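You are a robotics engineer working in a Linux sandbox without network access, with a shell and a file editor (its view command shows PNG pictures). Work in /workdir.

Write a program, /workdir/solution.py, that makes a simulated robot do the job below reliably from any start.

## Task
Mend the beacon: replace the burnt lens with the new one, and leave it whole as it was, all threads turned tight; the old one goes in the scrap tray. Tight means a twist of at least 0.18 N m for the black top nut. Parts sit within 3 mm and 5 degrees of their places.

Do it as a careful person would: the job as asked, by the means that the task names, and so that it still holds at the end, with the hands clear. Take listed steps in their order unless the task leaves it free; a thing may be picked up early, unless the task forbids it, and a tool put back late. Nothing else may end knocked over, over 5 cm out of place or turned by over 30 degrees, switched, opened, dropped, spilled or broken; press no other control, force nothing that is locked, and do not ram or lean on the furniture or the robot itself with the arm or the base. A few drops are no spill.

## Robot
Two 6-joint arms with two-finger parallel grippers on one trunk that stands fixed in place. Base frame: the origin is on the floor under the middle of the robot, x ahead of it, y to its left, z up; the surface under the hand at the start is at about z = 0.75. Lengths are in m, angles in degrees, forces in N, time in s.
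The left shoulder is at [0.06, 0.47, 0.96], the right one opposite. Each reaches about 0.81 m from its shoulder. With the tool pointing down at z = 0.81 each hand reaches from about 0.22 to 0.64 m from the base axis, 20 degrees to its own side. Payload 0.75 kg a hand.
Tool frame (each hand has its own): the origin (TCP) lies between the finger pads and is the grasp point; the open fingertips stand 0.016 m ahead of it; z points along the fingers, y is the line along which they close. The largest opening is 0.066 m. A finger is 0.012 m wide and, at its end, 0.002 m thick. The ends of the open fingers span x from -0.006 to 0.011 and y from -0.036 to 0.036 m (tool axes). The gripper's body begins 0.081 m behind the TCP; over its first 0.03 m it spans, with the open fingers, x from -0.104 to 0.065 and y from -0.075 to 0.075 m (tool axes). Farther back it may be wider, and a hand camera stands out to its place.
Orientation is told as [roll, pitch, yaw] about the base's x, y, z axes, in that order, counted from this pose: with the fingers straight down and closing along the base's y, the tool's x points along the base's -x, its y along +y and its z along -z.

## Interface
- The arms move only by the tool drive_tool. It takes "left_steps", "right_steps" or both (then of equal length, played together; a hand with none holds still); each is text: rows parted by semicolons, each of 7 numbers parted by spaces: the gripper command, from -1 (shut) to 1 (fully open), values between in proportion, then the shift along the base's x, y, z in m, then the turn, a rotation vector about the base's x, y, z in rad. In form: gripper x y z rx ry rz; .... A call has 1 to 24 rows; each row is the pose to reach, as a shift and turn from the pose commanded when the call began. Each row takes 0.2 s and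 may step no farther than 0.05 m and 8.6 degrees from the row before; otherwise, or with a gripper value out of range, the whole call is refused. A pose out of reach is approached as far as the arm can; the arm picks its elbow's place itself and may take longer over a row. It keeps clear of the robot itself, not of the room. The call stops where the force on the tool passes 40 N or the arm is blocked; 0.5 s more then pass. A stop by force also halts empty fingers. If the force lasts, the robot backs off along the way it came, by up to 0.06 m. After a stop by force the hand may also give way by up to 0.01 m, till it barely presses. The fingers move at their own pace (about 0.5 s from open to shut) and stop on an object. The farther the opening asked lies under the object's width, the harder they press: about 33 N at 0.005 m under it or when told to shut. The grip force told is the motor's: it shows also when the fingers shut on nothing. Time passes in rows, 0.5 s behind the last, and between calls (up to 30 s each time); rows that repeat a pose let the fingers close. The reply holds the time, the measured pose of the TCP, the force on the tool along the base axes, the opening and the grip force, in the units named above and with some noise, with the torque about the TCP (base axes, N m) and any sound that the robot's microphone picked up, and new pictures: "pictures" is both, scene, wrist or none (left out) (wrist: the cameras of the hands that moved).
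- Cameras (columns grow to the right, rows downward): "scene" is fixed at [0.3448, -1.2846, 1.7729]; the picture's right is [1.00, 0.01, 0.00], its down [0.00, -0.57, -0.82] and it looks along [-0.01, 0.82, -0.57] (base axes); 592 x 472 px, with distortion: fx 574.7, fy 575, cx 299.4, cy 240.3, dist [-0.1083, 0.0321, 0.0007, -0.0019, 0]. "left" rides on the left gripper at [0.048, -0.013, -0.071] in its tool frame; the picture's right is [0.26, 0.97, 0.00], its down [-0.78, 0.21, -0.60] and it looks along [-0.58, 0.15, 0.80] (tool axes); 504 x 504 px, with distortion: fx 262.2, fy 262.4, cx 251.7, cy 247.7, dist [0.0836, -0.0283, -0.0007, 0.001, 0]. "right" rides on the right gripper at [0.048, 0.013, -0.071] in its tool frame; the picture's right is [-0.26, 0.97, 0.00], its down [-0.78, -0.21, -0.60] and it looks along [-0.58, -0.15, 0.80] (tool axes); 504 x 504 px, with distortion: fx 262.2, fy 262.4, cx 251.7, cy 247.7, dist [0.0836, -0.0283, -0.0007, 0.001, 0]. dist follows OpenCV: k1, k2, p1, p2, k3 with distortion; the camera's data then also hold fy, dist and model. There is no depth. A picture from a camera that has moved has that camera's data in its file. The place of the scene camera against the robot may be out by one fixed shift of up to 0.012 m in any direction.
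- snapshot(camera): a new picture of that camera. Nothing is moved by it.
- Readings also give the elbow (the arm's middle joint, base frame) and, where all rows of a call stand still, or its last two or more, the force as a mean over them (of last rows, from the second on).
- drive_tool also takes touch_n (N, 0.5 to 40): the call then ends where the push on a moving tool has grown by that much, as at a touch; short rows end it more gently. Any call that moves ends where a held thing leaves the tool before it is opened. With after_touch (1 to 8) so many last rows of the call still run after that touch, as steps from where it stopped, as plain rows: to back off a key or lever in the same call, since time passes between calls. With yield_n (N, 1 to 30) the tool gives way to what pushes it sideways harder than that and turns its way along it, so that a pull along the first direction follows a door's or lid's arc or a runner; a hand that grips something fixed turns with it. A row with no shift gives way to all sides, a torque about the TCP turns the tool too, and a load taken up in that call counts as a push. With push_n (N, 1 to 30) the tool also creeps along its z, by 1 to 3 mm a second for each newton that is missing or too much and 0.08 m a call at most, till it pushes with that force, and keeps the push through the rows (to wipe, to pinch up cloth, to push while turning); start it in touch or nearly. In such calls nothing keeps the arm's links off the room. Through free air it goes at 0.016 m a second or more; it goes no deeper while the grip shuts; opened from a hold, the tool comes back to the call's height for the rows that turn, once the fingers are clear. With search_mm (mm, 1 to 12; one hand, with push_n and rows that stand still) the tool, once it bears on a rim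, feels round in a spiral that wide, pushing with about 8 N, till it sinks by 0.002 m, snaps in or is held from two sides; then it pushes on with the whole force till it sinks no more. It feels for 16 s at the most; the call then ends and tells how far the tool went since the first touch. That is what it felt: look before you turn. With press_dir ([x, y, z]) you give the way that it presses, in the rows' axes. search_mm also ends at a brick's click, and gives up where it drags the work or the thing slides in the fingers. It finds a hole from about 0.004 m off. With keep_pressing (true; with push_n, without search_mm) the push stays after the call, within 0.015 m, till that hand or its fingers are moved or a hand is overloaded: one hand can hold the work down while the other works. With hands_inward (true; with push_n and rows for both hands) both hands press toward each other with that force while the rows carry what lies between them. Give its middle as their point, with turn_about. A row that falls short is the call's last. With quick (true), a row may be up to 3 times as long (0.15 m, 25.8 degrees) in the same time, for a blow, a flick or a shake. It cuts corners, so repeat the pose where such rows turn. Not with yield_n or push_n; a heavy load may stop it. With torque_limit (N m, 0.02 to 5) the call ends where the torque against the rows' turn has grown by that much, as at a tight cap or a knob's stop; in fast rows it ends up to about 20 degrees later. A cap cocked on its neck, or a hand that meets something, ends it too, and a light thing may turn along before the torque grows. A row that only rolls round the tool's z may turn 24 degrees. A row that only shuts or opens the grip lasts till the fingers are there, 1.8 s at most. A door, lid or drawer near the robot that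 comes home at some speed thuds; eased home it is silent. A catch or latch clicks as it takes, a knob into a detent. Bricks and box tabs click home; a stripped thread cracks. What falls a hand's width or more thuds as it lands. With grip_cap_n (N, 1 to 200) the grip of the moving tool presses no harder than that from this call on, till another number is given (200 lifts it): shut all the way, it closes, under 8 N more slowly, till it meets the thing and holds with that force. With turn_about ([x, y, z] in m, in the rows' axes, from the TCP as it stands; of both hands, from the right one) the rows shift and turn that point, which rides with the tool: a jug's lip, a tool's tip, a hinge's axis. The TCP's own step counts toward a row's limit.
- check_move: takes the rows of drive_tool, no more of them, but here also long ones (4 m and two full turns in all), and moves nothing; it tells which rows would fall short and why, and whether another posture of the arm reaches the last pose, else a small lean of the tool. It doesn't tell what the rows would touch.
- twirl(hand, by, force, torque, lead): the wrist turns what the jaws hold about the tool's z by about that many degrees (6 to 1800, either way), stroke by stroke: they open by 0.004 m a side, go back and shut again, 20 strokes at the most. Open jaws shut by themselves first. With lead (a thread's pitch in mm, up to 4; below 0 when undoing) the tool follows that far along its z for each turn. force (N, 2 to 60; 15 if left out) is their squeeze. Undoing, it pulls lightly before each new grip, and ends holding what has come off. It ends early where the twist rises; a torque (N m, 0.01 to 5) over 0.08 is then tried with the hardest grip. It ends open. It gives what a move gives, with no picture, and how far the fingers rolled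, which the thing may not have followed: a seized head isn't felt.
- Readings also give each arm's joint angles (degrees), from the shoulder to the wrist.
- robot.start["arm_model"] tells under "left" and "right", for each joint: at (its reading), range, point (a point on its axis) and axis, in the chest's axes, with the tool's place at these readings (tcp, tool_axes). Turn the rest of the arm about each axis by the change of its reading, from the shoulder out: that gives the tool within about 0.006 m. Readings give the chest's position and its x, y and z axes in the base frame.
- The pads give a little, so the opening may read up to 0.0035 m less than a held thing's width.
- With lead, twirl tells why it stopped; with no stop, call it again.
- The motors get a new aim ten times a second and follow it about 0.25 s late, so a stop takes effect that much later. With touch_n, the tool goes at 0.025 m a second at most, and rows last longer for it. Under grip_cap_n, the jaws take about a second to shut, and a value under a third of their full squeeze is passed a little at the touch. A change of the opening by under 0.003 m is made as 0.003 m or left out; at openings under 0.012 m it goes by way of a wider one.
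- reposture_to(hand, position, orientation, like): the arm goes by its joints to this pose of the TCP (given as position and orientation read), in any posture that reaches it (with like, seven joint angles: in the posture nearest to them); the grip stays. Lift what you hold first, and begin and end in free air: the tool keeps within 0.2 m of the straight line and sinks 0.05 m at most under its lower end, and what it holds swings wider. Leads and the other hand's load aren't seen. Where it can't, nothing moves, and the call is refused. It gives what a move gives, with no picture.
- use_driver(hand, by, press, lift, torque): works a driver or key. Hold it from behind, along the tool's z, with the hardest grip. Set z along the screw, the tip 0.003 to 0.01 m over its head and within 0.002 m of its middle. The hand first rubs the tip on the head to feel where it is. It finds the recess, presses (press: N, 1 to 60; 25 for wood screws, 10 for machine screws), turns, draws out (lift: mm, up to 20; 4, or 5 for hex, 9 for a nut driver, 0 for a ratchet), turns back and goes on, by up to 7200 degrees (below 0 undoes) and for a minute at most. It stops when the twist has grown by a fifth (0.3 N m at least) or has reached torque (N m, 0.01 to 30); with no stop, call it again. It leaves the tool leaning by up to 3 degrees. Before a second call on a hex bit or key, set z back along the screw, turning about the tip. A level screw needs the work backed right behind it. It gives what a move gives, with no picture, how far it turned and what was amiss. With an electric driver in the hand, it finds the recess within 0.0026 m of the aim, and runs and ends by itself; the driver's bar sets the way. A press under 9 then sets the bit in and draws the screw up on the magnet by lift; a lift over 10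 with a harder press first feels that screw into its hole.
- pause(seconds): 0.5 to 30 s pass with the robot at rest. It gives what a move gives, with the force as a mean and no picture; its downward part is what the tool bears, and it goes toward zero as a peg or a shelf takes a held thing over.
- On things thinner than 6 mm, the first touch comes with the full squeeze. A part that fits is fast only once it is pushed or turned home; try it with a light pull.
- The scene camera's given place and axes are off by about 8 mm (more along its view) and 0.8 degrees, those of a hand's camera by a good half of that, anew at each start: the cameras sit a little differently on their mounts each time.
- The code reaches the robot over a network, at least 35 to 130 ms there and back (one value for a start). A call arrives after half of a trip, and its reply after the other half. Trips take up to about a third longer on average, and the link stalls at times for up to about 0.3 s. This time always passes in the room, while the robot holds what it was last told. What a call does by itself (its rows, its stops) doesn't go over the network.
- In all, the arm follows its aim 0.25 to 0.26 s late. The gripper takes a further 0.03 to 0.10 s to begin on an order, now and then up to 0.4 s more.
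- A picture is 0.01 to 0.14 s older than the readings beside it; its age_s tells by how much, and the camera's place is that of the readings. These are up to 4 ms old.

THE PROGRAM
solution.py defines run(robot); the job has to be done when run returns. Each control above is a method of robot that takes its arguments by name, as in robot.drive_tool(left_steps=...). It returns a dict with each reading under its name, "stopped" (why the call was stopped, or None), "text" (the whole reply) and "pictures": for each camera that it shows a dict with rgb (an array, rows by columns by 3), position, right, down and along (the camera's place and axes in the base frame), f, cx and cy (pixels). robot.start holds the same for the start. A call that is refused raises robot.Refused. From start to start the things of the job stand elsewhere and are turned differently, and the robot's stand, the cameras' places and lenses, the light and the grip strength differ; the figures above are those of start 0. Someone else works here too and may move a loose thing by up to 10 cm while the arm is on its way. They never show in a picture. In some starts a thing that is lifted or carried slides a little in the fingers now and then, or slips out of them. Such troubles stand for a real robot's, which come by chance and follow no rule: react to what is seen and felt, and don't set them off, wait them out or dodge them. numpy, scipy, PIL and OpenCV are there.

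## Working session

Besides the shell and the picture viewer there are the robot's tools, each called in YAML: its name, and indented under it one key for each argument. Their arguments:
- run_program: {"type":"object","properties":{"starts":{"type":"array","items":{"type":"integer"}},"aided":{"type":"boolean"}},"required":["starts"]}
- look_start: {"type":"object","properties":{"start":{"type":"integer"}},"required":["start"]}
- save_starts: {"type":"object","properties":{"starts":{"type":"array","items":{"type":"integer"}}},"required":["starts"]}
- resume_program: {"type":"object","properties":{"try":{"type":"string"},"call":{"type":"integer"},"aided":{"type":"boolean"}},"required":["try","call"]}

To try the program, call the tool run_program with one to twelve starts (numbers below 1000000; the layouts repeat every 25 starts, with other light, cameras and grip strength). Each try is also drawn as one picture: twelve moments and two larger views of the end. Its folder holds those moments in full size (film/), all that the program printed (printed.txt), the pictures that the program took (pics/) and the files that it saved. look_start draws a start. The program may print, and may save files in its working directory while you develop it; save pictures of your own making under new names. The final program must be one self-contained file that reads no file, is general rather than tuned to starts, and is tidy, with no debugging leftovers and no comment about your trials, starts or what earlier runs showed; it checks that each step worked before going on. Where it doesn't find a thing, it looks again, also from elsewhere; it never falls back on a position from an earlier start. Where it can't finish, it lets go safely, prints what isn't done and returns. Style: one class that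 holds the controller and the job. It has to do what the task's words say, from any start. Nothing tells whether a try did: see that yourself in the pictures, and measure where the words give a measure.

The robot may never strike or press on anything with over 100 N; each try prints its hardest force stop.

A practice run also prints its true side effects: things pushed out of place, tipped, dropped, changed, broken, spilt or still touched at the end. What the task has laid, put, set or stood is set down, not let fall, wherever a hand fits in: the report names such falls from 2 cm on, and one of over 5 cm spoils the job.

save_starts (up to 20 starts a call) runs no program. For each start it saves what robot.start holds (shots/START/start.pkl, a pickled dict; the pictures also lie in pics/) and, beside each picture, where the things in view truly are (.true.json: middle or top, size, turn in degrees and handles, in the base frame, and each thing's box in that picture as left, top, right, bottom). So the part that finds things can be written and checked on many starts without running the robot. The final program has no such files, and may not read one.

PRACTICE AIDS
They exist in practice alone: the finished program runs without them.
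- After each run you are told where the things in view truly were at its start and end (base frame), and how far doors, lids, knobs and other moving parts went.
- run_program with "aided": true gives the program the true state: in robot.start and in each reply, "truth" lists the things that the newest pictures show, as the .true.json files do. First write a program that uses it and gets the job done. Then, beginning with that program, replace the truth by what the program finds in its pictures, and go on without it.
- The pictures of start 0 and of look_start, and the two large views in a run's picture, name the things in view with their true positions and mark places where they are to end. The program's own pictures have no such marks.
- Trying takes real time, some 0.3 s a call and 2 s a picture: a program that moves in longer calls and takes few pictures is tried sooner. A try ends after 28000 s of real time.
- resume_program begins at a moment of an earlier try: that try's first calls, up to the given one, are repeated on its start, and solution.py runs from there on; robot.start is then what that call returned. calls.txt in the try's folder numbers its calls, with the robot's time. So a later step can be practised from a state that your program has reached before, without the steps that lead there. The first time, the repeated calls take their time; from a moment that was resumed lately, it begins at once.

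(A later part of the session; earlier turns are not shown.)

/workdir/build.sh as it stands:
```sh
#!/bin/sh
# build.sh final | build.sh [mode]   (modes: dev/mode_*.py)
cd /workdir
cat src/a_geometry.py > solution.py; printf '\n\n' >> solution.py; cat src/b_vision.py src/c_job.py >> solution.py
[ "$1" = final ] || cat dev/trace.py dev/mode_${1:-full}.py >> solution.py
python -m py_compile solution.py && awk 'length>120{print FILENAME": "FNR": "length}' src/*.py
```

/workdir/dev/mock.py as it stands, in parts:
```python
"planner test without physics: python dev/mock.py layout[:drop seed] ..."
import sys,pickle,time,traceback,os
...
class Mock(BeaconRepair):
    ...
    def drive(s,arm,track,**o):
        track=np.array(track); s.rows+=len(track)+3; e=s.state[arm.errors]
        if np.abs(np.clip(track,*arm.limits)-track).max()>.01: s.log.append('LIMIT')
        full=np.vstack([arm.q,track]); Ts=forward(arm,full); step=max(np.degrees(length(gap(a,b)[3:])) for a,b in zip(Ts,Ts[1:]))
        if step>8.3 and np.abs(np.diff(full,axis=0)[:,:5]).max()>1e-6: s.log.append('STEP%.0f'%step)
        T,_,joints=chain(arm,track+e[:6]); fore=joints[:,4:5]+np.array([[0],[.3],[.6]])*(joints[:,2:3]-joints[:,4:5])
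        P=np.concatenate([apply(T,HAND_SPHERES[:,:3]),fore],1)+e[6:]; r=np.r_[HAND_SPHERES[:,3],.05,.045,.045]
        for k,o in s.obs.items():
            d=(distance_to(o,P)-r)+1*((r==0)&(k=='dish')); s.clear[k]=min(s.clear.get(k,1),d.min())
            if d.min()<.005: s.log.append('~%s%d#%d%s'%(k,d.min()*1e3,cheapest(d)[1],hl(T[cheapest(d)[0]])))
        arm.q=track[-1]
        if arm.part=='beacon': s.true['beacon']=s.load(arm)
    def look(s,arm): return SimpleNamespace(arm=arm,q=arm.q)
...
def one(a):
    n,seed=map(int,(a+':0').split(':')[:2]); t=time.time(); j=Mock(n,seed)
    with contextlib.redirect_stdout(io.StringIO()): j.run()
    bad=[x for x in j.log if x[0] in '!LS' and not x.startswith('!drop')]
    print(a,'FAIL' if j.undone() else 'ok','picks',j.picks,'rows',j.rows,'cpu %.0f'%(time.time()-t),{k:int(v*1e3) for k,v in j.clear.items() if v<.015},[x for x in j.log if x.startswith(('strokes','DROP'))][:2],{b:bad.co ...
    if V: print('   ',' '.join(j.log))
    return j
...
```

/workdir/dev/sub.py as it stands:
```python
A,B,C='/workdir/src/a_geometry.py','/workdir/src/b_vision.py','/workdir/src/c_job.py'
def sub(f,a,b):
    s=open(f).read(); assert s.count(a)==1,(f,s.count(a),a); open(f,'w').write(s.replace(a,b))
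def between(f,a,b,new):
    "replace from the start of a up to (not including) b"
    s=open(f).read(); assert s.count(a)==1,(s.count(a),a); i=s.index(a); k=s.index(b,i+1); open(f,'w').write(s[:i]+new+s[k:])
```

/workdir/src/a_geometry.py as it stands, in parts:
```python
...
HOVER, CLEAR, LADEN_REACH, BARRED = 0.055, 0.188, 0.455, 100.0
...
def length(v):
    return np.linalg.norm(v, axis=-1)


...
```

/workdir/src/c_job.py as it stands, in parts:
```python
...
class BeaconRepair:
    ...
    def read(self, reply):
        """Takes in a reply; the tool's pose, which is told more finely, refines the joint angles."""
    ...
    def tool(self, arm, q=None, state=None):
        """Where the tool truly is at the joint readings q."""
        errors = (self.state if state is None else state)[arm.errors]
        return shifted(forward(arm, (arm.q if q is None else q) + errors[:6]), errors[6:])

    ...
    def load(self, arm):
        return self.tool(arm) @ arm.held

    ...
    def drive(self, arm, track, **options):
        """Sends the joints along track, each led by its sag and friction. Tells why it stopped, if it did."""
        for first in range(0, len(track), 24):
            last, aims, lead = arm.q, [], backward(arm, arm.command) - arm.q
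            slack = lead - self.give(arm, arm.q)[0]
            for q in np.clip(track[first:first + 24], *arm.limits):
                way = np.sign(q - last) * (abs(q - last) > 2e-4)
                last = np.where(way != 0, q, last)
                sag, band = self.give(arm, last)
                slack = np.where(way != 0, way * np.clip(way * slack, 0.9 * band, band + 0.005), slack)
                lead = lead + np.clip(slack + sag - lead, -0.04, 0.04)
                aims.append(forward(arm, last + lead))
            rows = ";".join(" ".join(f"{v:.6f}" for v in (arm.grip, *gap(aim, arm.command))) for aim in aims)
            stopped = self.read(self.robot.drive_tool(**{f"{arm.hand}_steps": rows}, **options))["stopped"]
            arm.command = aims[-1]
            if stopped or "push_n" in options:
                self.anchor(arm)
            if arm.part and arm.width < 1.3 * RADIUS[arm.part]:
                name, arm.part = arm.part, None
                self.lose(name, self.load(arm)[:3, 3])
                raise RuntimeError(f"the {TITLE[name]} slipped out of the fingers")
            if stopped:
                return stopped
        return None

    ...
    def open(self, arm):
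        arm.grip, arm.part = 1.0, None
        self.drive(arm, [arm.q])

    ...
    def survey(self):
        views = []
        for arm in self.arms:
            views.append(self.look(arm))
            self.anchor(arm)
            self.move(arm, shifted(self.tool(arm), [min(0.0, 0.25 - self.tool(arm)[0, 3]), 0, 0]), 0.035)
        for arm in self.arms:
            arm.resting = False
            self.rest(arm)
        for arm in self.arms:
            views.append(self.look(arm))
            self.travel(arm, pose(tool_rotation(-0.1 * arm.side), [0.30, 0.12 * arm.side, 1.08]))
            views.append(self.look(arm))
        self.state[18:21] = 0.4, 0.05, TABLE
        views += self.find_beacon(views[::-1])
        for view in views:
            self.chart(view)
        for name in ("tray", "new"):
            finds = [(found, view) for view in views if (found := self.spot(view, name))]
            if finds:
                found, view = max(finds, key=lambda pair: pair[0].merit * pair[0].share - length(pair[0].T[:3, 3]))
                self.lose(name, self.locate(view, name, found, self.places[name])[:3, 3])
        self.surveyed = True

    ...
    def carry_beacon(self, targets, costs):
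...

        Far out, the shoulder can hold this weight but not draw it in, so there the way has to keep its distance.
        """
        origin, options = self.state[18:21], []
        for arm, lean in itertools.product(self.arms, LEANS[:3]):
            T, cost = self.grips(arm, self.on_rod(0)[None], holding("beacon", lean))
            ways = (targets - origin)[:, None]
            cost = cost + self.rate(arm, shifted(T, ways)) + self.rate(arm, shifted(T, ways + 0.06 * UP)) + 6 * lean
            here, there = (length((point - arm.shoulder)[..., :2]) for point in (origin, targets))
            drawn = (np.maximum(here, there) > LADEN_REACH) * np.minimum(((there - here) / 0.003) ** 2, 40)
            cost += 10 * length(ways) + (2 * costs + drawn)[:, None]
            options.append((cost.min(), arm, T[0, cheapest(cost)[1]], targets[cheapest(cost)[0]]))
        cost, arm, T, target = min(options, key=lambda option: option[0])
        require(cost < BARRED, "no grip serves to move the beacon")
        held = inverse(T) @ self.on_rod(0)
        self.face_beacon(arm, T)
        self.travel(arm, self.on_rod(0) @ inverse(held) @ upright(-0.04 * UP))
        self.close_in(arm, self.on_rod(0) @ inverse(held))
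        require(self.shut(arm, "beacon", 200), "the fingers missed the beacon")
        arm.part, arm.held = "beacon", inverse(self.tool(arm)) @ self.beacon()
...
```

View /workdir/v/b.png

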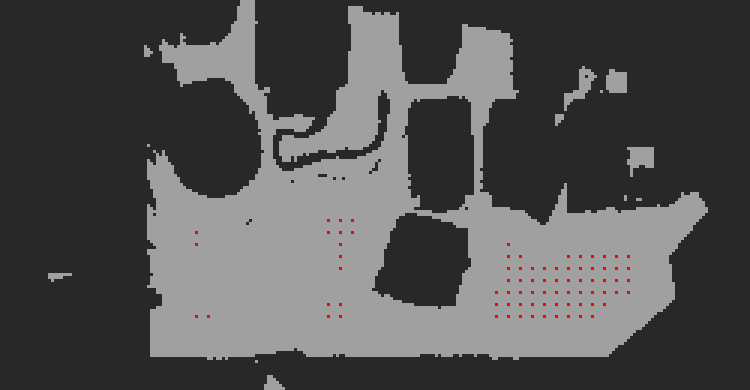

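```bash
cd /workdir && python3 - <<'E'
exec(open('dev/sub.py').read())
sub(C,'''            here, there = (length((point - arm.shoulder)[..., :2]) for point in (origin, targets))
            drawn = (np.maximum(here, there) > LADEN_REACH) * np.minimum(((there - here) / 0.003) ** 2, 40)
            cost += 10 * length(ways) + (2 * costs + drawn)[:, None]
''','''            here, there = (max_reach(point - arm.shoulder) for point in (origin, targets))
''')
sub(C,'''            here, there = (max_reach(point - arm.shoulder) for point in (origin, targets))
''','''            here, there = ((length((at - arm.shoulder)[..., :2]) - LADEN_REACH).clip(0) for at in (origin, targets))
            drawn = np.minimum(8000 * abs(there ** 2 - here ** 2), 60)
            cost += 10 * length(ways) + (2 * costs + drawn)[:, None]
''')
sub(C,'''            stopped = self.read(self.robot.drive_tool(**{f"{arm.hand}_steps": rows}, **options))["stopped"]
            arm.command = aims[-1]
''','''            reply = self.read(self.robot.drive_tool(**{f"{arm.hand}_steps": rows}, **options))
            arm.command, stopped = aims[-1], reply["stopped"] or "out of reach" in reply["text"]
''')
sub(C,"[min(0.0, 0.25 - self.tool(arm)[0, 3]), 0, 0]","[min(0.0, 0.2 - self.tool(arm)[0, 3]), 0, 0]")
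s=open('dev/mock.py').read()
s=s.replace("        arm.q=track[-1]\n","        arm.q=track[-1]; s.minx=min(getattr(s,'minx',1),T[:,0,3].min()); s.minr=min(getattr(s,'minr',1),length(joints[:,4,:2]-arm.shoulder[:2]).min())\n")
s=s.replace("'rows',j.rows,","'rows',j.rows,'minx %d minr %d'%(j.minx*1e3,j.minr*1e3),")
open('dev/mock.py','w').write(s)
E
./build.sh; python3 - <<'E'
import pickle,glob
for n in range(25):
    s=pickle.load(open(f'/workdir/shots/{n}/start.pkl','rb')); print(n,s['left_position'],s['right_position'],end=' | ')
E
echo; V=1 python3 dev/mock.py 1 10 12 1:2 10:2 12:2 1:4 10:4 12:4 | cut -c1-260; python3 dev/mock.py $(seq 0 24) | cut -c1-200
```

```text
0 [0.323, 0.1454, 1.0263] [0.3188, -0.1528, 1.0268] | 1 [0.335, 0.1131, 1.0257] [0.3164, -0.1572, 1.0267] | 2 [0.3063, 0.2863, 1.1542] [0.2879, -0.0083, 1.0634] | 3 [0.3666, 0.2009, 1.0269] [0.3269, -0.1335, 1.0265] | 4 [0.3113, 0.168, 1.0558] [0.3374, -0.1024, 1.0256] | 5 [0.2726, 0.0989, 1.0838] [0.3247, -0.1384, 1.0267] | 6 [0.3508, 0.0327, 1.0238] [0.3849, -0.2581, 1.0642] | 7 [0.3442, 0.0806, 1.0249] [0.2975, -0.1927, 1.1054] | 8 [0.2886, 0.0079, 1.0246] [0.3192, -0.2706, 1.1058] | 9 [0.3164, 0.2741, 1.142] [0.2864, -0.0316, 1.0776] | 10 [0.3291, 0.2593, 1.0793] [0.2864, -0.0297, 1.0636] | 11 [0.3118, 0.2805, 1.1338] [0.2869, 0.0129, 1.0243] | 12 [0.3227, 0.2663, 1.0699] [0.287, 0.0028, 1.0243] | 13 [0.3221, 0.147, 1.0555] [0.3375, -0.1003, 1.0259] | 14 [0.3133, 0.2783, 1.1447] [0.2871, 0.0074, 1.0247] | 15 [0.3138, 0.4332, 1.1165] [0.3949, -0.4705, 1.0345] | 16 [0.3373, 0.1056, 1.0257] [0.3558, -0.2193, 1.0271] | 17 [0.3439, 0.0772, 1.025] [0.3153, -0.1592, 1.0568] | 18 [0.3507, 0.2286, 1.0785] [0.2785, -0.0768, 1.0829] | 19 [0.2761, 0.2222, 1.1559] [0.3453, -0.0698, 1.0251] | 20 [0.3286, 0.1319, 1.026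] [0.2611, -0.125, 1.0965] | 21 [0.3138, 0.1649, 1.1064] [0.3388, -0.0975, 1.0253] | 22 [0.3923, 0.2898, 1.0519] [0.2796, -0.0703, 1.0704] | 23 [0.3439, 0.239, 1.0721] [0.2758, -0.0855, 1.088] | 24 [0.2841, 0.2115, 1.1435] [0.3509, -0.0247, 1.0243] | 
1 ok picks 9 rows 2323 minx 150 minr 175 cpu 16 {} ['strokes l 135 l0', 'strokes l 135 l0'] {}
10 ok picks 9 rows 2198 minx 150 minr 106 cpu 16 {} ['strokes l 135 l0', 'strokes l 135 l0'] {}
    >(469,-50 h44 l20) new:r(357,44 h66 l10) >(310,-69 h67 l9) >(357,35 h45 l10) strokes l 135 l0 nut:l(357,35 h-45 l0) >(430,150 h-45 l0) sounder:l(358,33 h-45 l0) >(351,169 h-22 l0) red:l(358,33 h-45 l0) >(471,89 h-22 l0) burnt:r(357,35 h67 l10) >(354,-246 h
12 ok picks 9 rows 2284 minx 150 minr 62 cpu 16 {} ['strokes l 135 l0', 'strokes l 135 l0'] {}
    >(291,268 h-45 l0) new:l(352,167 h-36 l0) >(270,68 h-67 l0) >(349,155 h-45 l0) strokes l 135 l0 nut:l(348,156 h-45 l0) >(350,30 h-67 l0) sounder:l(349,155 h-45 l0) >(351,289 h-22 l0) red:l(349,155 h-45 l0) >(451,68 h-45 l0) burnt:l(347,158 h-67 l19) >(356,
1:2 ok picks 9 rows 2368 minx 150 minr 178 cpu 16 {} ['strokes l 135 l0', 'strokes l 135 l0'] {}
    >(291,248 h-45 l0) new:l(389,173 h-34 l0) >(290,108 h-67 l0) >(391,180 h-45 l0) strokes l 135 l0 nut:l(390,181 h-45 l0) >(390,310 h-22 l0) sounder:l(391,180 h-45 l0) >(270,228 h-90 l0) red:l(391,180 h-45 l0) >(311,308 h-45 l0) burnt:l(391,180 h-45 l0) >(34
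10:2 ok picks 9 rows 2199 minx 150 minr 110 cpu 16 {} ['strokes l 135 l0', 'strokes l 135 l0'] {}
    >(469,-51 h67 l19) new:l(357,43 h-45 l10) >(310,-70 h-67 l10) >(356,34 h44 l19) strokes l 135 l0 nut:l(357,35 h-45 l0) >(430,150 h-45 l0) sounder:l(358,33 h-45 l0) >(351,169 h-22 l0) red:l(358,33 h-45 l0) >(471,89 h-22 l0) burnt:r(356,33 h67 l19) >(352,-24
12:2 ok picks 9 rows 2288 minx 150 minr 58 cpu 17 {} ['strokes l 135 l0', 'strokes l 135 l0'] {}
    >(291,268 h-45 l0) new:l(352,167 h-36 l0) >(270,68 h-67 l0) >(349,155 h-45 l0) strokes l 135 l0 nut:l(347,157 h-45 l0) >(370,30 h-45 l0) sounder:l(349,155 h-45 l0) >(351,289 h-22 l0) red:l(349,155 h-45 l0) >(271,289 h-22 l0) burnt:l(346,157 h-22 l19) >(356
1:4 ok picks 9 rows 2363 minx 150 minr 178 cpu 15 {} ['strokes l 135 l0', 'strokes l 135 l0'] {}
    >(291,248 h-45 l0) new:l(389,173 h-34 l0) >(290,108 h-67 l0) >(391,180 h-45 l0) strokes l 135 l0 nut:l(390,181 h-45 l0) >(390,310 h-22 l0) sounder:l(391,180 h-45 l0) >(269,228 h-90 l0) red:l(391,180 h-45 l0) >(311,308 h-44 l0) burnt:l(391,180 h-45 l0) >(34
10:4 ok picks 9 rows 2193 minx 150 minr 108 cpu 16 {} ['strokes l 135 l0', 'strokes l 135 l0'] {}
    >(469,-51 h67 l20) new:l(357,43 h-68 l10) >(310,-70 h-67 l9) >(356,34 h44 l19) strokes l 135 l0 nut:l(357,34 h-67 l0) >(430,150 h-44 l0) sounder:l(357,33 h-67 l0) >(351,169 h-22 l0) red:l(357,33 h-67 l0) >(471,89 h-22 l0) burnt:r(356,33 h67 l19) >(354,-248
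12:4 ok picks 9 rows 2287 minx 150 minr 70 cpu 15 {} ['strokes l 135 l0', 'strokes l 135 l0'] {}
    >(291,268 h-45 l0) new:l(352,167 h-58 l0) >(270,68 h-67 l0) >(349,155 h-45 l0) strokes l 135 l0 nut:l(347,157 h-45 l0) >(350,30 h-67 l0) sounder:l(349,155 h-45 l0) >(351,289 h-22 l0) red:l(349,155 h-45 l0) >(451,68 h-44 l0) burnt:l(347,158 h-67 l19) >(356,
    >(291,248 h-45 l0) new:l(389,173 h-56 l0) >(290,108 h-67 l0) >(391,180 h-45 l0) strokes l 135 l0 nut:l(389,182 h-45 l0) >(390,310 h-22 l0) sounder:l(391,180 h-45 l0) >(270,228 h-90 l0) red:l(391,180 h-45 l0) >(311,308 h-45 l0) burnt:l(391,180 h-45 l0) >(34
0 ok picks 8 rows 1673 minx 150 minr 178 cpu 11 {} ['strokes r 72 l20', 'strokes r 72 l20'] {}
1 ok picks 9 rows 2323 minx 150 minr 175 cpu 16 {} ['strokes l 135 l0', 'strokes l 135 l0'] {}
2 ok picks 8 rows 1532 minx 150 minr 127 cpu 12 {} ['strokes l 135 l0', 'strokes l 135 l0'] {}
3 ok picks 8 rows 1569 minx 150 minr 178 cpu 11 {} ['strokes l 135 l0', 'strokes l 135 l0'] {}
4 ok picks 8 rows 1597 minx 150 minr 178 cpu 11 {} ['strokes l 135 l0', 'strokes l 135 l0'] {}
5 ok picks 8 rows 1578 minx 150 minr 178 cpu 10 {} ['strokes l 72 l7', 'strokes l 72 l7'] {}
6 ok picks 8 rows 1562 minx 150 minr 138 cpu 12 {'drives': 2} ['strokes r 135 l0', 'strokes r 135 l0'] {}
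7 ok picks 9 rows 1667 minx 150 minr 178 cpu 13 {} ['strokes r 72 l12', 'strokes r 72 l20'] {}
8 ok picks 8 rows 1513 minx 150 minr 139 cpu 13 {} ['strokes r 135 l0', 'strokes r 135 l0'] {}
9 ok picks 8 rows 1600 minx 150 minr 178 cpu 12 {} ['strokes l 135 l0', 'strokes l 135 l0'] {}
11 ok picks 8 rows 1510 minx 150 minr 178 cpu 13 {} ['strokes l 135 l0', 'strokes l 135 l0'] {}
10 ok picks 9 rows 2198 minx 150 minr 106 cpu 17 {} ['strokes l 135 l0', 'strokes l 135 l0'] {}
13 ok picks 8 rows 1574 minx 150 minr 178 cpu 11 {} ['strokes l 135 l0', 'strokes l 135 l0'] {}
12 ok picks 9 rows 2284 minx 150 minr 62 cpu 17 {} ['strokes l 135 l0', 'strokes l 135 l0'] {}
14 ok picks 8 rows 1683 minx 150 minr 178 cpu 11 {'dish': -6} ['strokes l 135 l0', 'strokes l 135 l0'] {}
15 ok picks 8 rows 1577 minx 150 minr 121 cpu 10 {} ['strokes l 135 l0', 'strokes l 135 l0'] {}
16 ok picks 8 rows 1513 minx 150 minr 178 cpu 8 {} ['strokes r 135 l0', 'strokes r 135 l0'] {}
17 ok picks 8 rows 1567 minx 150 minr 178 cpu 11 {'drives': 8} ['strokes r 135 l0', 'strokes r 135 l0'] {}
18 ok picks 10 rows 1882 minx 150 minr 178 cpu 15 {'post': 5} ['strokes l 135 l0', 'strokes l 135 l0'] {}
19 ok picks 9 rows 1651 minx 150 minr 178 cpu 13 {} ['strokes l 135 l0', 'strokes l 135 l0'] {}
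20 ok picks 8 rows 1690 minx 150 minr 132 cpu 13 {} ['strokes l 135 l0', 'strokes l 135 l0'] {}
21 ok picks 9 rows 1697 minx 150 minr 178 cpu 10 {} ['strokes l 135 l0', 'strokes l 135 l0'] {}
22 ok picks 8 rows 1615 minx 150 minr 178 cpu 11 {'post': -17, 'hook': 6} ['strokes l 135 l0', 'strokes l 135 l0'] {}
23 ok picks 9 rows 1655 minx 150 minr 178 cpu 11 {} ['strokes l 135 l0', 'strokes l 135 l0'] {}
24 ok picks 8 rows 1519 minx 150 minr 178 cpu 10 {} ['strokes l 135 l0', 'strokes l 135 l0'] {}
```

```bash
cd /workdir && V=1 python3 dev/mock.py 22 14 | cut -c1-900; python3 -c "
import pickle
D,S=pickle.load(open('dev/static.pkl','rb')); print(D[22],D[14])"
```

```text
22 ok picks 8 rows 1615 minx 150 minr 178 cpu 12 {'post': -17, 'hook': 6} ['strokes l 135 l0', 'strokes l 135 l0'] {}
14 ok picks 8 rows 1683 minx 150 minr 178 cpu 12 {'dish': -6} ['strokes l 135 l0', 'strokes l 135 l0'] {}
    strokes l 135 l0 nut:l(287,132 h-45 l0) >(410,70 h-45 l0) sounder:l(288,130 h-45 l0) >(351,248 h-45 l0) red:l(287,131 h-45 l10) >(410,-10 h-45 l9) burnt:l(287,131 h-45 l10) >(286,-61 h-67 l9) new:l(626,112 h4 l49) ~dish-6#68(625,112 h4 l49) ~dish-5#68(626,112 h4 l49) >(286,137 h-90 l49) red:l(410,-10 h-45 l10) >(287,131 h-45 l9) sounder:l(351,248 h-45 l0) >(288,130 h-45 l0) nut:l(410,70 h-67 l0) >(287,132 h-45 l0) strokes l 135 l0
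    ~post-17#58(362,289 h0 l1) strokes l 135 l0 nut:l(267,67 h-67 l0) >(390,30 h-45 l0) sounder:l(267,65 h-67 l0) >(270,228 h-67 l0) red:l(267,65 h-67 l0) >(351,228 h-44 l0) burnt:r(267,67 h67 l10) >(258,-130 h90 l10) new:l(303,146 h71 l14) >(271,66 h0 l15) red:l(351,228 h-44 l0) >(267,65 h-67 l0) sounder:l(270,228 h-67 l0) >(267,65 h-67 l0) nut:l(390,30 h-44 l0) >(266,66 h-67 l0) strokes l 135 l0
[0.49  0.185] [0.49  0.185]
```

run_program:
  starts: [202,210,215,226,237,222,235,214,218]
  aided: true

```text
start 202: the program ran to its end; ended at 673 s after 422 calls; force stops 0; side effects: none; picture: runs/029_start202/film.png
truly, at the start (base frame, m): beacon base middle [0.29, 0.099, 0.833], turned -65.0 degrees; green lens middle [0.29, 0.099, 0.802], turned -65.0 degrees; new lens middle [0.271, 0.286, 0.766], turned -74.0 degrees; red lens middle [0.29, 0.099, 0.866], turned -65.0 degrees; white sounder middle [0.29, 0.099, 0.894], turned -65.0 degrees; black top nut middle [0.29, 0.099, 0.917], turned -65.0 degrees; burnt lens middle [0.29, 0.099, 0.834], turned -65.0 degrees; col scrap top [0.257, -0.097, 0.754], turned -90.0 degrees; scrap tray middle [0.257, -0.097, 0.764], turned -90.0 degrees; case screw middle [0.472, 0.323, 0.768], turned 10.0 degrees; steel parts dish middle [0.49, 0.335, 0.771], turned -90.0 degrees; case screw middle [0.5, 0.355, 0.768], turned -70.0 degrees; case screw middle [0.51, 0.317, 0.768], turned 125.0 degrees; hard drive middle [0.492, -0.035, 0.76], turned -88.0 degrees; hard drive middle [0.493, -0.166, 0.76], turned -91.0 degrees; paper ball middle [0.588, 0.412, 0.768]
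truly, at the end (base frame, m): beacon base middle [0.286, 0.101, 0.833], turned -70.0 degrees; green lens middle [0.287, 0.101, 0.802], turned -70.0 degrees; new lens middle [0.287, 0.102, 0.834], turned -96.0 degrees; red lens middle [0.286, 0.102, 0.866], turned -71.0 degrees; white sounder middle [0.287, 0.102, 0.894], turned -71.0 degrees; black top nut middle [0.286, 0.101, 0.917], turned 161.0 degrees; burnt lens middle [0.26, -0.095, 0.77], turned -84.0 degrees; col scrap top [0.257, -0.097, 0.754], turned -90.0 degrees; scrap tray middle [0.257, -0.097, 0.764], turned -90.0 degrees; cross screwdriver middle [0.435, -0.455, 0.765], turned -86.0 degrees; steel parts dish middle [0.49, 0.335, 0.771], turned -90.0 degrees; hard drive middle [0.492, -0.295, 0.76], turned -89.0 degrees; case screw middle [0.5, 0.355, 0.768], turned -70.0 degrees; case screw middle [0.51, 0.317, 0.768], turned 125.0 degrees
truly, parts that move: cable tester power switch slides from 0 (shut) to 12 (open) mm: 0 at the start, 0 to 0 on the way, 0 at the end; dock clone button slides from 0 (shut) to 2 (open) mm: -0 at the start, -0 to -0 on the way, -0 at the end
The beacon is mended.

start 210: the program ran to its end; ended at 948 s after 539 calls; force stops 0; side effects: none; picture: runs/029_start210/film.png
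truly, at the start (base frame, m): beacon base middle [0.348, 0.157, 0.863], turned -137.0 degrees; green lens middle [0.348, 0.157, 0.832], turned -137.0 degrees; new lens middle [0.351, 0.169, 0.766], turned -104.0 degrees; red lens middle [0.348, 0.157, 0.896], turned -137.0 degrees; white sounder middle [0.348, 0.156, 0.924], turned -137.0 degrees; black top nut middle [0.348, 0.156, 0.947], turned -137.0 degrees; burnt lens middle [0.348, 0.157, 0.864], turned -137.0 degrees; col scrap top [0.357, -0.109, 0.754], turned 78.0 degrees; scrap tray middle [0.357, -0.109, 0.764], turned 78.0 degrees; case screw middle [0.522, 0.223, 0.768], turned 10.0 degrees; case screw middle [0.55, 0.255, 0.768], turned -70.0 degrees; steel parts dish middle [0.54, 0.235, 0.771], turned -90.0 degrees; case screw middle [0.56, 0.217, 0.768], turned 125.0 degrees; patch lead middle [0.552, 0.059, 0.753]; paper ball middle [0.638, 0.312, 0.768]; hard drive middle [0.542, -0.135, 0.76], turned -88.0 degrees
truly, at the end (base frame, m): beacon base middle [0.343, 0.157, 0.833], turned -146.0 degrees; green lens middle [0.343, 0.157, 0.802], turned -147.0 degrees; new lens middle [0.343, 0.157, 0.834], turned -112.0 degrees; red lens middle [0.343, 0.156, 0.866], turned -124.0 degrees; white sounder middle [0.343, 0.157, 0.894], turned -145.0 degrees; black top nut middle [0.343, 0.157, 0.917], turned 99.0 degrees; burnt lens middle [0.355, -0.111, 0.77], turned 176.0 degrees; col scrap top [0.357, -0.109, 0.754], turned 78.0 degrees; scrap tray middle [0.357, -0.109, 0.764], turned 78.0 degrees; case screw middle [0.522, 0.223, 0.768], turned 10.0 degrees
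truly, parts that move: label print button slides from 0 (shut) to 2 (open) mm: -0 at the start, -0 to -0 on the way, -0 at the end; cable tester power switch slides from 0 (shut) to 12 (open) mm: 0 at the start, 0 to 0 on the way, 0 at the end; cable test button slides from 0 (shut) to 2 (open) mm: -0 at the start, -0 to -0 on the way, -0 at the end
Trouble: the beacon met something.
Trouble: the red lens isn't where it was.
The beacon is mended.

start 215: the program ran to its end; ended at 791 s after 480 calls; force stops 0; side effects: none; picture: runs/029_start215/film.png
truly, at the start (base frame, m): beacon base middle [0.395, 0.24, 0.833], turned -117.0 degrees; green lens middle [0.395, 0.239, 0.802], turned -116.0 degrees; new lens middle [0.608, 0.184, 0.77], turned 158.0 degrees; red lens middle [0.395, 0.239, 0.866], turned -116.0 degrees; white sounder middle [0.395, 0.239, 0.894], turned -116.0 degrees; black top nut middle [0.395, 0.24, 0.917], turned -114.0 degrees; burnt lens middle [0.395, 0.239, 0.834], turned -116.0 degrees; col scrap top [0.397, 0.038, 0.754], turned -164.0 degrees; cross screwdriver middle [0.585, -0.505, 0.765], turned -86.0 degrees; usb stick middle [0.65, -0.52, 0.754], turned -80.0 degrees; hard drive middle [0.642, -0.345, 0.76], turned -89.0 degrees; dock test button middle [0.709, -0.48, 0.777], slid to -0.0 (shut 0.0, open 0.002); dock clone button middle [0.709, -0.435, 0.777], slid to -0.0 (shut 0.0, open 0.002); dock erase button middle [0.709, -0.525, 0.777], slid to -0.0 (shut 0.0, open 0.002); memory module middle [0.59, -0.719, 0.752], turned 2.0 degrees; hard drive middle [0.643, -0.216, 0.76], turned -91.0 degrees
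truly, at the end (base frame, m): beacon base middle [0.389, 0.243, 0.833], turned -118.0 degrees; green lens middle [0.388, 0.242, 0.802], turned -117.0 degrees; new lens middle [0.388, 0.243, 0.834], turned 63.0 degrees; red lens middle [0.388, 0.243, 0.866], turned -141.0 degrees; white sounder middle [0.389, 0.243, 0.894], turned -95.0 degrees; black top nut middle [0.389, 0.243, 0.917], turned 54.0 degrees; burnt lens middle [0.397, 0.038, 0.77], turned -135.0 degrees; col scrap top [0.397, 0.038, 0.754], turned -164.0 degrees
truly, parts that move: dock test button slides from 0 (shut) to 2 (open) mm: -0 at the start, -0 to -0 on the way, -0 at the end; dock clone button slides from 0 (shut) to 2 (open) mm: -0 at the start, -0 to -0 on the way, -0 at the end; dock erase button slides from 0 (shut) to 2 (open) mm: -0 at the start, -0 to -0 on the way, -0 at the end
Trouble: the red lens isn't where it was.
Trouble: the beacon isn't where it was.
The beacon is mended.

start 226: the program ran to its end; ended at 954 s after 590 calls; force stops 0; side effects: none; picture: runs/029_start226/film.png
truly, at the start (base frame, m): beacon base middle [0.357, 0.035, 0.863], turned -69.0 degrees; green lens middle [0.357, 0.035, 0.832], turned -69.0 degrees; new lens middle [0.357, 0.044, 0.766], turned -68.0 degrees; red lens middle [0.357, 0.035, 0.896], turned -69.0 degrees; white sounder middle [0.357, 0.035, 0.924], turned -69.0 degrees; black top nut middle [0.357, 0.035, 0.947], turned -69.0 degrees; burnt lens middle [0.357, 0.035, 0.864], turned -69.0 degrees; col scrap top [0.354, -0.247, 0.754], turned -80.0 degrees; scrap tray middle [0.354, -0.247, 0.764], turned -80.0 degrees; hard drive middle [0.592, -0.235, 0.76], turned -89.0 degrees; hard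 drive middle [0.593, -0.366, 0.76], turned -91.0 degrees; patch lead middle [0.602, -0.041, 0.753]; right patch plug middle [0.668, -0.14, 0.757], turned -90.0 degrees; case screw middle [0.572, 0.123, 0.768], turned 10.0 degrees; left patch plug middle [0.668, -0.04, 0.757], turned -90.0 degrees; steel parts dish middle [0.59, 0.135, 0.771], turned -90.0 degrees
truly, at the end (base frame, m): beacon base middle [0.354, 0.046, 0.833], turned -71.0 degrees; green lens middle [0.354, 0.046, 0.802], turned -71.0 degrees; new lens middle [0.354, 0.047, 0.834], turned -68.0 degrees; red lens middle [0.354, 0.046, 0.866], turned -72.0 degrees; white sounder middle [0.354, 0.046, 0.894], turned -72.0 degrees; black top nut middle [0.354, 0.046, 0.917], turned 166.0 degrees; burnt lens middle [0.36, -0.244, 0.77], turned -43.0 degrees; col scrap top [0.354, -0.247, 0.754], turned -80.0 degrees; scrap tray middle [0.354, -0.247, 0.764], turned -80.0 degrees
truly, parts that move: cable test button slides from 0 (shut) to 2 (open) mm: -0 at the start, -0 to -0 on the way, -0 at the end
The beacon is mended.

start 237: the program ran to its end; ended at 888 s after 526 calls; force stops 0; side effects: none; picture: runs/029_start237/film.png
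truly, at the start (base frame, m): beacon base middle [0.39, 0.182, 0.863], turned -83.0 degrees; green lens middle [0.39, 0.182, 0.832], turned -83.0 degrees; new lens middle [0.388, 0.175, 0.766], turned -102.0 degrees; red lens middle [0.39, 0.182, 0.896], turned -83.0 degrees; white sounder middle [0.39, 0.182, 0.924], turned -83.0 degrees; black top nut middle [0.39, 0.182, 0.947], turned -83.0 degrees; burnt lens middle [0.39, 0.182, 0.864], turned -83.0 degrees; col scrap top [0.348, -0.009, 0.754], turned 100.0 degrees; scrap tray middle [0.348, -0.009, 0.764], turned 100.0 degrees; hard drive middle [0.542, -0.085, 0.76], turned -89.0 degrees; patch lead middle [0.553, 0.109, 0.753]; right patch plug middle [0.618, 0.01, 0.757], turned -90.0 degrees; hard drive middle [0.543, -0.216, 0.76], turned -91.0 degrees; left patch plug middle [0.618, 0.11, 0.757], turned -90.0 degrees
truly, at the end (base frame, m): beacon base middle [0.391, 0.184, 0.833], turned -88.0 degrees; green lens middle [0.391, 0.183, 0.802], turned -88.0 degrees; new lens middle [0.391, 0.183, 0.834], turned -85.0 degrees; red lens middle [0.392, 0.183, 0.866], turned -88.0 degrees; white sounder middle [0.391, 0.184, 0.894], turned -90.0 degrees; black top nut middle [0.391, 0.184, 0.917], turned 132.0 degrees; burnt lens middle [0.352, -0.009, 0.77], turned -129.0 degrees; col scrap top [0.348, -0.009, 0.754], turned 100.0 degrees; case screw middle [0.522, 0.273, 0.768], turned 10.0 degrees; cross screwdriver middle [0.485, -0.505, 0.765], turned -86.0 degrees
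truly, parts that move: cable tester power switch slides from 0 (shut) to 12 (open) mm: 0 at the start, 0 to 0 on the way, 0 at the end; cable test button slides from 0 (shut) to 2 (open) mm: -0 at the start, -0 to -0 on the way, -0 at the end
Trouble: the new lens isn't where it was.
The beacon is mended.

start 222: the program ran to its end; ended at 718 s after 460 calls; force stops 0; side effects: none; picture: runs/029_start222/film.png
truly, at the start (base frame, m): beacon base middle [0.267, 0.067, 0.833], turned -102.0 degrees; green lens middle [0.267, 0.067, 0.802], turned -102.0 degrees; new lens middle [0.302, 0.142, 0.766], turned -86.0 degrees; red lens middle [0.267, 0.067, 0.866], turned -102.0 degrees; white sounder middle [0.267, 0.067, 0.894], turned -102.0 degrees; black top nut middle [0.267, 0.067, 0.917], turned -102.0 degrees; burnt lens middle [0.267, 0.067, 0.834], turned -102.0 degrees; col scrap top [0.258, -0.131, 0.754], turned -91.0 degrees; scrap tray middle [0.258, -0.131, 0.764], turned -91.0 degrees; case screw middle [0.5, 0.205, 0.768], turned -70.0 degrees; case screw middle [0.472, 0.173, 0.768], turned 10.0 degrees; steel parts dish middle [0.49, 0.185, 0.771], turned -90.0 degrees; case screw middle [0.51, 0.167, 0.768], turned 125.0 degrees; paper ball middle [0.588, 0.262, 0.768]; patch lead middle [0.502, 0.009, 0.753]; hard drive middle [0.492, -0.185, 0.76], turned -89.0 degrees
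truly, at the end (base frame, m): beacon base middle [0.266, 0.068, 0.833], turned -105.0 degrees; green lens middle [0.267, 0.068, 0.802], turned -106.0 degrees; new lens middle [0.266, 0.068, 0.834], turned -158.0 degrees; red lens middle [0.266, 0.068, 0.866], turned -106.0 degrees; white sounder middle [0.266, 0.068, 0.894], turned -106.0 degrees; black top nut middle [0.266, 0.068, 0.917], turned 123.0 degrees; burnt lens middle [0.259, -0.129, 0.77], turned -78.0 degrees; col scrap top [0.258, -0.131, 0.754], turned -91.0 degrees; scrap tray middle [0.258, -0.131, 0.764], turned -91.0 degrees; hard drive middle [0.493, -0.316, 0.76], turned -91.0 degrees; case screw middle [0.472, 0.173, 0.768], turned 10.0 degrees; hard drive middle [0.492, -0.445, 0.76], turned -89.0 degrees; case screw middle [0.5, 0.205, 0.768], turned -70.0 degrees; steel parts dish middle [0.49, 0.185, 0.771], turned -90.0 degrees; hard drive middle [0.492, -0.185, 0.76], turned -89.0 degrees
The beacon is mended.

start 235: the program ran to its end; ended at 989 s after 581 calls; force stops 0; side effects: none; picture: runs/029_start235/film.png
truly, at the start (base frame, m): beacon base middle [0.348, 0.157, 0.863], turned -137.0 degrees; green lens middle [0.348, 0.157, 0.832], turned -137.0 degrees; new lens middle [0.351, 0.169, 0.766], turned -104.0 degrees; red lens middle [0.348, 0.156, 0.896], turned -137.0 degrees; white sounder middle [0.348, 0.156, 0.924], turned -137.0 degrees; black top nut middle [0.348, 0.156, 0.947], turned -137.0 degrees; burnt lens middle [0.348, 0.157, 0.864], turned -137.0 degrees; col scrap top [0.357, -0.109, 0.754], turned 78.0 degrees; scrap tray middle [0.357, -0.109, 0.764], turned 78.0 degrees; hard drive middle [0.542, -0.135, 0.76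], turned -89.0 degrees; patch lead middle [0.553, 0.059, 0.753]; right patch plug middle [0.618, -0.04, 0.757], turned -90.0 degrees; flat screwdriver middle [0.57, 0.58, 1.295], turned -90.0 degrees; left patch plug middle [0.618, 0.06, 0.757], turned -90.0 degrees; case screw middle [0.522, 0.223, 0.768], turned 10.0 degrees; hard drive middle [0.543, -0.266, 0.76], turned -91.0 degrees
truly, at the end (base frame, m): beacon base middle [0.348, 0.158, 0.833], turned -145.0 degrees; green lens middle [0.349, 0.157, 0.802], turned -145.0 degrees; new lens middle [0.349, 0.157, 0.834], turned 133.0 degrees; red lens middle [0.349, 0.157, 0.866], turned -77.0 degrees; white sounder middle [0.349, 0.157, 0.894], turned -145.0 degrees; black top nut middle [0.348, 0.158, 0.917], turned -75.0 degrees; burnt lens middle [0.362, -0.112, 0.77], turned -140.0 degrees; col scrap top [0.357, -0.109, 0.754], turned 78.0 degrees; scrap tray middle [0.357, -0.109, 0.764], turned 78.0 degrees
truly, parts that move: cable tester power switch slides from 0 (shut) to 12 (open) mm: 0 at the start, 0 to 0 on the way, 0 at the end; cable test button slides from 0 (shut) to 2 (open) mm: -0 at the start, -0 to -0 on the way, -0 at the end; label print button slides from 0 (shut) to 2 (open) mm: -0 at the start, -0 to -0 on the way, -0 at the end
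Trouble: the beacon met something.
Trouble: the beacon met something.
The beacon is mended.

start 214: the program ran to its end; ended at 718 s after 436 calls; force stops 0; side effects: none; picture: runs/029_start214/film.png
truly, at the start (base frame, m): beacon base middle [0.287, 0.132, 0.833], turned -88.0 degrees; green lens middle [0.287, 0.132, 0.802], turned -88.0 degrees; new lens middle [0.632, 0.113, 0.768], turned 117.0 degrees; red lens middle [0.287, 0.132, 0.866], turned -88.0 degrees; white sounder middle [0.287, 0.132, 0.894], turned -88.0 degrees; black top nut middle [0.287, 0.132, 0.917], turned -88.0 degrees; burnt lens middle [0.287, 0.132, 0.834], turned -88.0 degrees; col scrap top [0.286, -0.061, 0.754], turned -102.0 degrees; scrap tray middle [0.286, -0.061, 0.764], turned -102.0 degrees; patch lead middle [0.502, 0.009, 0.753]; hard drive middle [0.492, -0.185, 0.76], turned -89.0 degrees; left patch plug middle [0.568, 0.01, 0.757], turned -90.0 degrees; right patch plug middle [0.568, -0.09, 0.757], turned -90.0 degrees; steel parts dish middle [0.49, 0.185, 0.771], turned -90.0 degrees; case screw middle [0.5, 0.205, 0.768], turned -70.0 degrees; hard drive middle [0.493, -0.316, 0.76], turned -91.0 degrees
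truly, at the end (base frame, m): beacon base middle [0.282, 0.134, 0.833], turned -93.0 degrees; green lens middle [0.282, 0.134, 0.802], turned -93.0 degrees; new lens middle [0.283, 0.134, 0.834], turned 21.0 degrees; red lens middle [0.281, 0.134, 0.866], turned -115.0 degrees; white sounder middle [0.281, 0.134, 0.894], turned -93.0 degrees; black top nut middle [0.282, 0.134, 0.917], turned 93.0 degrees; burnt lens middle [0.286, -0.06, 0.77], turned -111.0 degrees; col scrap top [0.286, -0.061, 0.754], turned -102.0 degrees; scrap tray middle [0.286, -0.061, 0.764], turned -102.0 degrees; hard drive middle [0.493, -0.316, 0.76], turned -91.0 degrees; case screw middle [0.472, 0.173, 0.768], turned 10.0 degrees; case screw middle [0.5, 0.205, 0.768], turned -70.0 degrees; hard drive middle [0.492, -0.445, 0.76], turned -89.0 degrees; steel parts dish middle [0.49, 0.185, 0.771], turned -90.0 degrees; hard drive middle [0.492, -0.185, 0.76], turned -89.0 degrees
truly, parts that move: cable tester power switch slides from 0 (shut) to 12 (open) mm: 0 at the start, 0 to 0 on the way, 0 at the end; desk lamp switch slides from 0 (shut) to 2 (open) mm: -0 at the start, -0 to -0 on the way, -0 at the end
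The beacon is mended.

start 218: the program ran to its end; ended at 743 s after 459 calls; force stops 0; side effects: none; picture: runs/029_start218/film.png
truly, at the start (base frame, m): beacon base middle [0.382, 0.096, 0.833], turned -92.0 degrees; green lens middle [0.382, 0.096, 0.802], turned -92.0 degrees; new lens middle [0.508, 0.253, 0.789], turned 43.0 degrees; red lens middle [0.382, 0.096, 0.866], turned -92.0 degrees; white sounder middle [0.382, 0.096, 0.894], turned -92.0 degrees; black top nut middle [0.382, 0.096, 0.917], turned -92.0 degrees; burnt lens middle [0.382, 0.096, 0.834], turned -92.0 degrees; col scrap top [0.323, -0.173, 0.754], turned -75.0 degrees; scrap tray middle [0.323, -0.173, 0.764], turned -75.0 degrees; hard drive middle [0.492, -0.085, 0.76], turned -89.0 degrees; hard drive middle [0.493, -0.216, 0.76], turned -91.0 degrees; right patch plug middle [0.568, 0.01, 0.757], turned -90.0 degrees; patch lead middle [0.503, 0.109, 0.753]; case screw middle [0.472, 0.273, 0.768], turned 10.0 degrees; left patch plug middle [0.568, 0.11, 0.757], turned -90.0 degrees; steel parts dish middle [0.49, 0.285, 0.771], turned -90.0 degrees
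truly, at the end (base frame, m): beacon base middle [0.382, 0.099, 0.833], turned -92.0 degrees; green lens middle [0.382, 0.099, 0.802], turned -92.0 degrees; new lens middle [0.382, 0.098, 0.834], turned -34.0 degrees; red lens middle [0.382, 0.098, 0.866], turned -70.0 degrees; white sounder middle [0.383, 0.098, 0.894], turned -93.0 degrees; black top nut middle [0.382, 0.099, 0.917], turned 133.0 degrees; burnt lens middle [0.32, -0.174, 0.77], turned -90.0 degrees; col scrap top [0.323, -0.173, 0.754], turned -75.0 degrees; scrap tray middle [0.323, -0.173, 0.764], turned -75.0 degrees; case screw middle [0.472, 0.273, 0.768], turned 10.0 degrees; cross screwdriver middle [0.435, -0.505, 0.765], turned -86.0 degrees; steel parts dish middle [0.49, 0.285, 0.771], turned -90.0 degrees; case screw middle [0.5, 0.305, 0.768], turned -70.0 degrees; hard drive middle [0.492, -0.345, 0.76], turned -89.0 degrees; hard drive middle [0.493, -0.216, 0.76], turned -91.0 degrees
truly, parts that move: cable tester power switch slides from 0 (shut) to 12 (open) mm: 0 at the start, 0 to 0 on the way, 0 at the end; cable test button slides from 0 (shut) to 2 (open) mm: -0 at the start, -0 to -0 on the way, -0 at the end; dock clone button slides from 0 (shut) to 2 (open) mm: -0 at the start, -0 to -0 on the way, -0 at the end; label print button slides from 0 (shut) to 2 (open) mm: -0 at the start, -0 to -0 on the way, -0 at the end
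The beacon is mended.
```

```bash
cd /workdir && cat /tmp/s2.py | head -30; python3 /tmp/s2.py 029; sed -n '/tighten()/,/check()/p' runs/029_start235/dev.txt | grep -E "wind|shut|torque" | cut -c1-200 | tail -42
```

```text
import sys,glob,re,numpy as np
for d in sorted(sum([glob.glob(f'/workdir/runs/{a}*') for a in sys.argv[1:]],[])):
    L=open(d+'/dev.txt').read().split('\n'); i=[k for k,l in enumerate(L) if 'tighten()' in l]
    if not i: continue
    out=[]; y=None; drags=[]
    for l in L[i[0]:]:
        m=re.search(r'learn.*true \[(.*)\] (\S+) tilt',l)
        if m:
            p=np.array(m.group(1).split()[:2],float); a=float(m.group(2))
            if y is None: y0,p0=a,p
            elif abs(a-y)>1.5: out.append('<%d>'%(a-y))
            y=a
        if 'plan_strokes' in l: out.append(l.split('->')[1].split('  ')[-1][-24:].replace('swing ','').replace('lean ','l'))
        if 'wind(' in l and 'w 2' in l:
            M=float(l.split()[-1]); F=float(l.split()[-3])
            if 'torque_limit' in l:
                if 'stopped' in l: out.append('S(%s)'%re.search(r'turns (\S+)',l).group(1))
                else: drags.append(M)
            elif 'push_n' not in l: out.append('%.2f/%d'%(M,F))
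    print(d[14:],'drag %.2f'%np.median(drags),' '.join(out),'| total %d deg %d mm'%(y-y0,np.hypot(*(p-p0))))
029_start202 drag 0.08 left 135 l0 <-2> S(0.19) <-2> 0.38/0 0.40/1 | total -5 deg 3 mm
029_start210 drag 0.05 left 135 l0 <-2> <-2> <-4> S(0.22) 0.35/1 0.29/1 | total -8 deg 10 mm
029_start214 drag 0.08 left 135 l0 <-4> S(0.07) <-3> 0.32/0 0.39/0 | total -5 deg 5 mm
029_start215 drag 0.06 left 135 l0 <-2> S(0.15) 0.35/0 0.43/0 | total -5 deg 5 mm
029_start218 drag 0.06 left 135 l0 <-2> S(0.19) 0.28/0 0.33/0 0.37/1 | total -3 deg 2 mm
029_start222 drag 0.06 left 135 l0 S(0.19) 0.44/1 0.55/0 | total -3 deg 2 mm
029_start226 drag 0.06 left 135 l0 <-2> <-2> <-2> S(0.19) 0.41/0 0.45/0 | total -7 deg 8 mm
029_start235 drag 0.06 left 135 l0 <-5> S(0.16) 0.30/0 0.35/0 0.40/0 | total -6 deg 5 mm
029_start237 drag 0.05 left 135 l0 <-3> S(0.14) 0.23/0 0.32/0 0.36/0 | total -5 deg 4 mm
 488   848   wind(, 2.3562) -> None turns 6.30 tcp-B [  0.5  -1.6 187.5] w 66.0 Fz -0.3 M 0.00
 494   854   shut(left, nut, 18) -> True tcp-B [ -0.4  -0.5 187.5] w 26.4 Fz -0.6 M 0.03
 496   858   wind(, -2.3562, push_n=3, press_dir=[..]) -> None turns 5.55 tcp-B [ -0.1  -0.0 186.5] w 26.4 Fz -0.3 M 0.06
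 498   862   wind(, 2.3562) -> None turns 5.55 tcp-B [ -0.4  -0.3 186.7] w 66.0 Fz -0.7 M 0.01
 500   865   shut(left, nut, 18) -> True tcp-B [ -0.1  -0.3 187.1] w 26.4 Fz -0.1 M 0.01
 501   869      > {'torque_limit': 0.2} stops so far: 2
 501   869   wind(, -2.3562, 0.3600, torque_limit=0.2000) -> None turns 4.80 tcp-B [  0.2   0.4 186.6] w 26.4 Fz 0.6 M 0.06
 503   873   wind(, 2.3562) -> None turns 4.80 tcp-B [  0.5   0.3 186.8] w 66.0 Fz -0.5 M -0.07
 505   876   shut(left, nut, 18) -> True tcp-B [ -0.8   0.1 186.7] w 26.4 Fz -0.2 M 0.01
 506   880      > {'torque_limit': 0.2} stops so far: 2
 506   880   wind(, -2.3562, 0.3600, torque_limit=0.2000) -> None turns 4.05 tcp-B [ -0.8   0.5 186.3] w 26.4 Fz 0.5 M 0.05
 508   884   wind(, 2.3562) -> None turns 4.05 tcp-B [  0.7  -0.5 186.7] w 66.0 Fz 0.1 M -0.03
 511   887   shut(left, nut, 18) -> True tcp-B [ -0.8  -0.0 186.1] w 26.4 Fz -0.6 M -0.06
 512   891      > {'torque_limit': 0.2} stops so far: 2
 512   891   wind(, -2.3562, 0.3600, torque_limit=0.2000) -> None turns 3.30 tcp-B [ -0.6   0.4 185.8] w 26.4 Fz -0.5 M 0.06
 514   895   wind(, 2.3562) -> None turns 3.30 tcp-B [ -0.7   0.5 186.0] w 66.0 Fz 0.1 M -0.02
 521   902   shut(left, nut, 18) -> True tcp-B [ -1.0  -0.5 185.0] w 26.4 Fz 2.3 M -0.03
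 522   905      > {'torque_limit': 0.2} stops so far: 2
 522   905   wind(, -2.3562, 0.3600, torque_limit=0.2000) -> None turns 2.56 tcp-B [ -0.1  -0.0 184.7] w 26.4 Fz 0.7 M 0.09
 524   910   wind(, 2.3562) -> None turns 2.56 tcp-B [ -1.0  -1.1 184.2] w 66.0 Fz -0.3 M -0.02
 532   917   shut(left, nut, 18) -> True tcp-B [ -0.6   0.1 184.5] w 26.4 Fz 2.2 M 0.01
 533   920      > {'torque_limit': 0.2} stops so far: 2
 533   920   wind(, -2.3562, 0.3600, torque_limit=0.2000) -> None turns 1.81 tcp-B [ -1.1  -0.3 184.1] w 26.4 Fz 0.7 M 0.06
 535   925   wind(, 2.3562) -> None turns 1.81 tcp-B [ -1.0  -0.3 184.3] w 66.0 Fz 0.5 M -0.05
 543   932   shut(left, nut, 18) -> True tcp-B [ -0.8  -0.7 184.1] w 26.4 Fz 1.0 M 0.00
 544   936      > {'torque_limit': 0.2} stops so far: 2
 544   936   wind(, -2.3562, 0.3600, torque_limit=0.2000) -> None turns 1.06 tcp-B [ -0.3  -0.2 183.8] w 26.4 Fz -0.3 M 0.07
 546   940   wind(, 2.3562) -> None turns 1.06 tcp-B [ -0.2  -0.8 183.9] w 66.0 Fz -0.2 M -0.06
 550   944   shut(left, nut, 18) -> True tcp-B [ -0.8   1.4 181.7] w 26.4 Fz 0.3 M 0.05
 551   950      > {'torque_limit': 0.2} stops so far: 2
 551   950   wind(, -2.3562, 0.2000, torque_limit=0.2000) -> None turns 0.31 tcp-B [ -4.0   1.6 181.5] w 26.4 Fz -0.3 M 0.06
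 553   954   wind(, 2.3562) -> None turns 0.31 tcp-B [ -0.8   3.1 182.2] w 66.0 Fz -1.1 M -0.05
 556   958   shut(left, nut, 18) -> True tcp-B [ -1.1  -0.2 182.4] w 26.4 Fz 0.0 M -0.02
 557   960      > {'torque_limit': 0.2} stops so far: 2 stopped in row 6 (left hand): the torque grew by the amount asked; the commanded pose is now the measured one
 558   961   wind(, -2.3562, 0.2000, torque_limit=0.2000) -> stopped in row 6 (left hand): the torque grew by the amount asked; the commanded pose is now the measured one turns 0.16 tcp-B [ -1.6   0.3
 560   963   wind(, 0.4000) -> None turns 0.16 tcp-B [ -1.8   0.6 182.5] w 66.0 Fz -0.1 M 0.04
 569   970   shut(left, nut, 200) -> True tcp-B [ -0.8  -0.4 181.2] w 26.0 Fz -0.5 M 0.06
 570   971   wind(, 0.3062) -> None turns 0.14 tcp-B [ -0.9  -0.3 181.2] w 26.0 Fz -0.8 M 0.30
 571   972   wind(, 0.2259) -> None turns 0.13 tcp-B [ -1.0  -0.3 181.2] w 26.0 Fz -0.1 M 0.35
 572   972   wind(, 0.1403) -> None turns 0.12 tcp-B [ -1.0  -0.2 181.1] w 26.0 Fz 0.4 M 0.40
```

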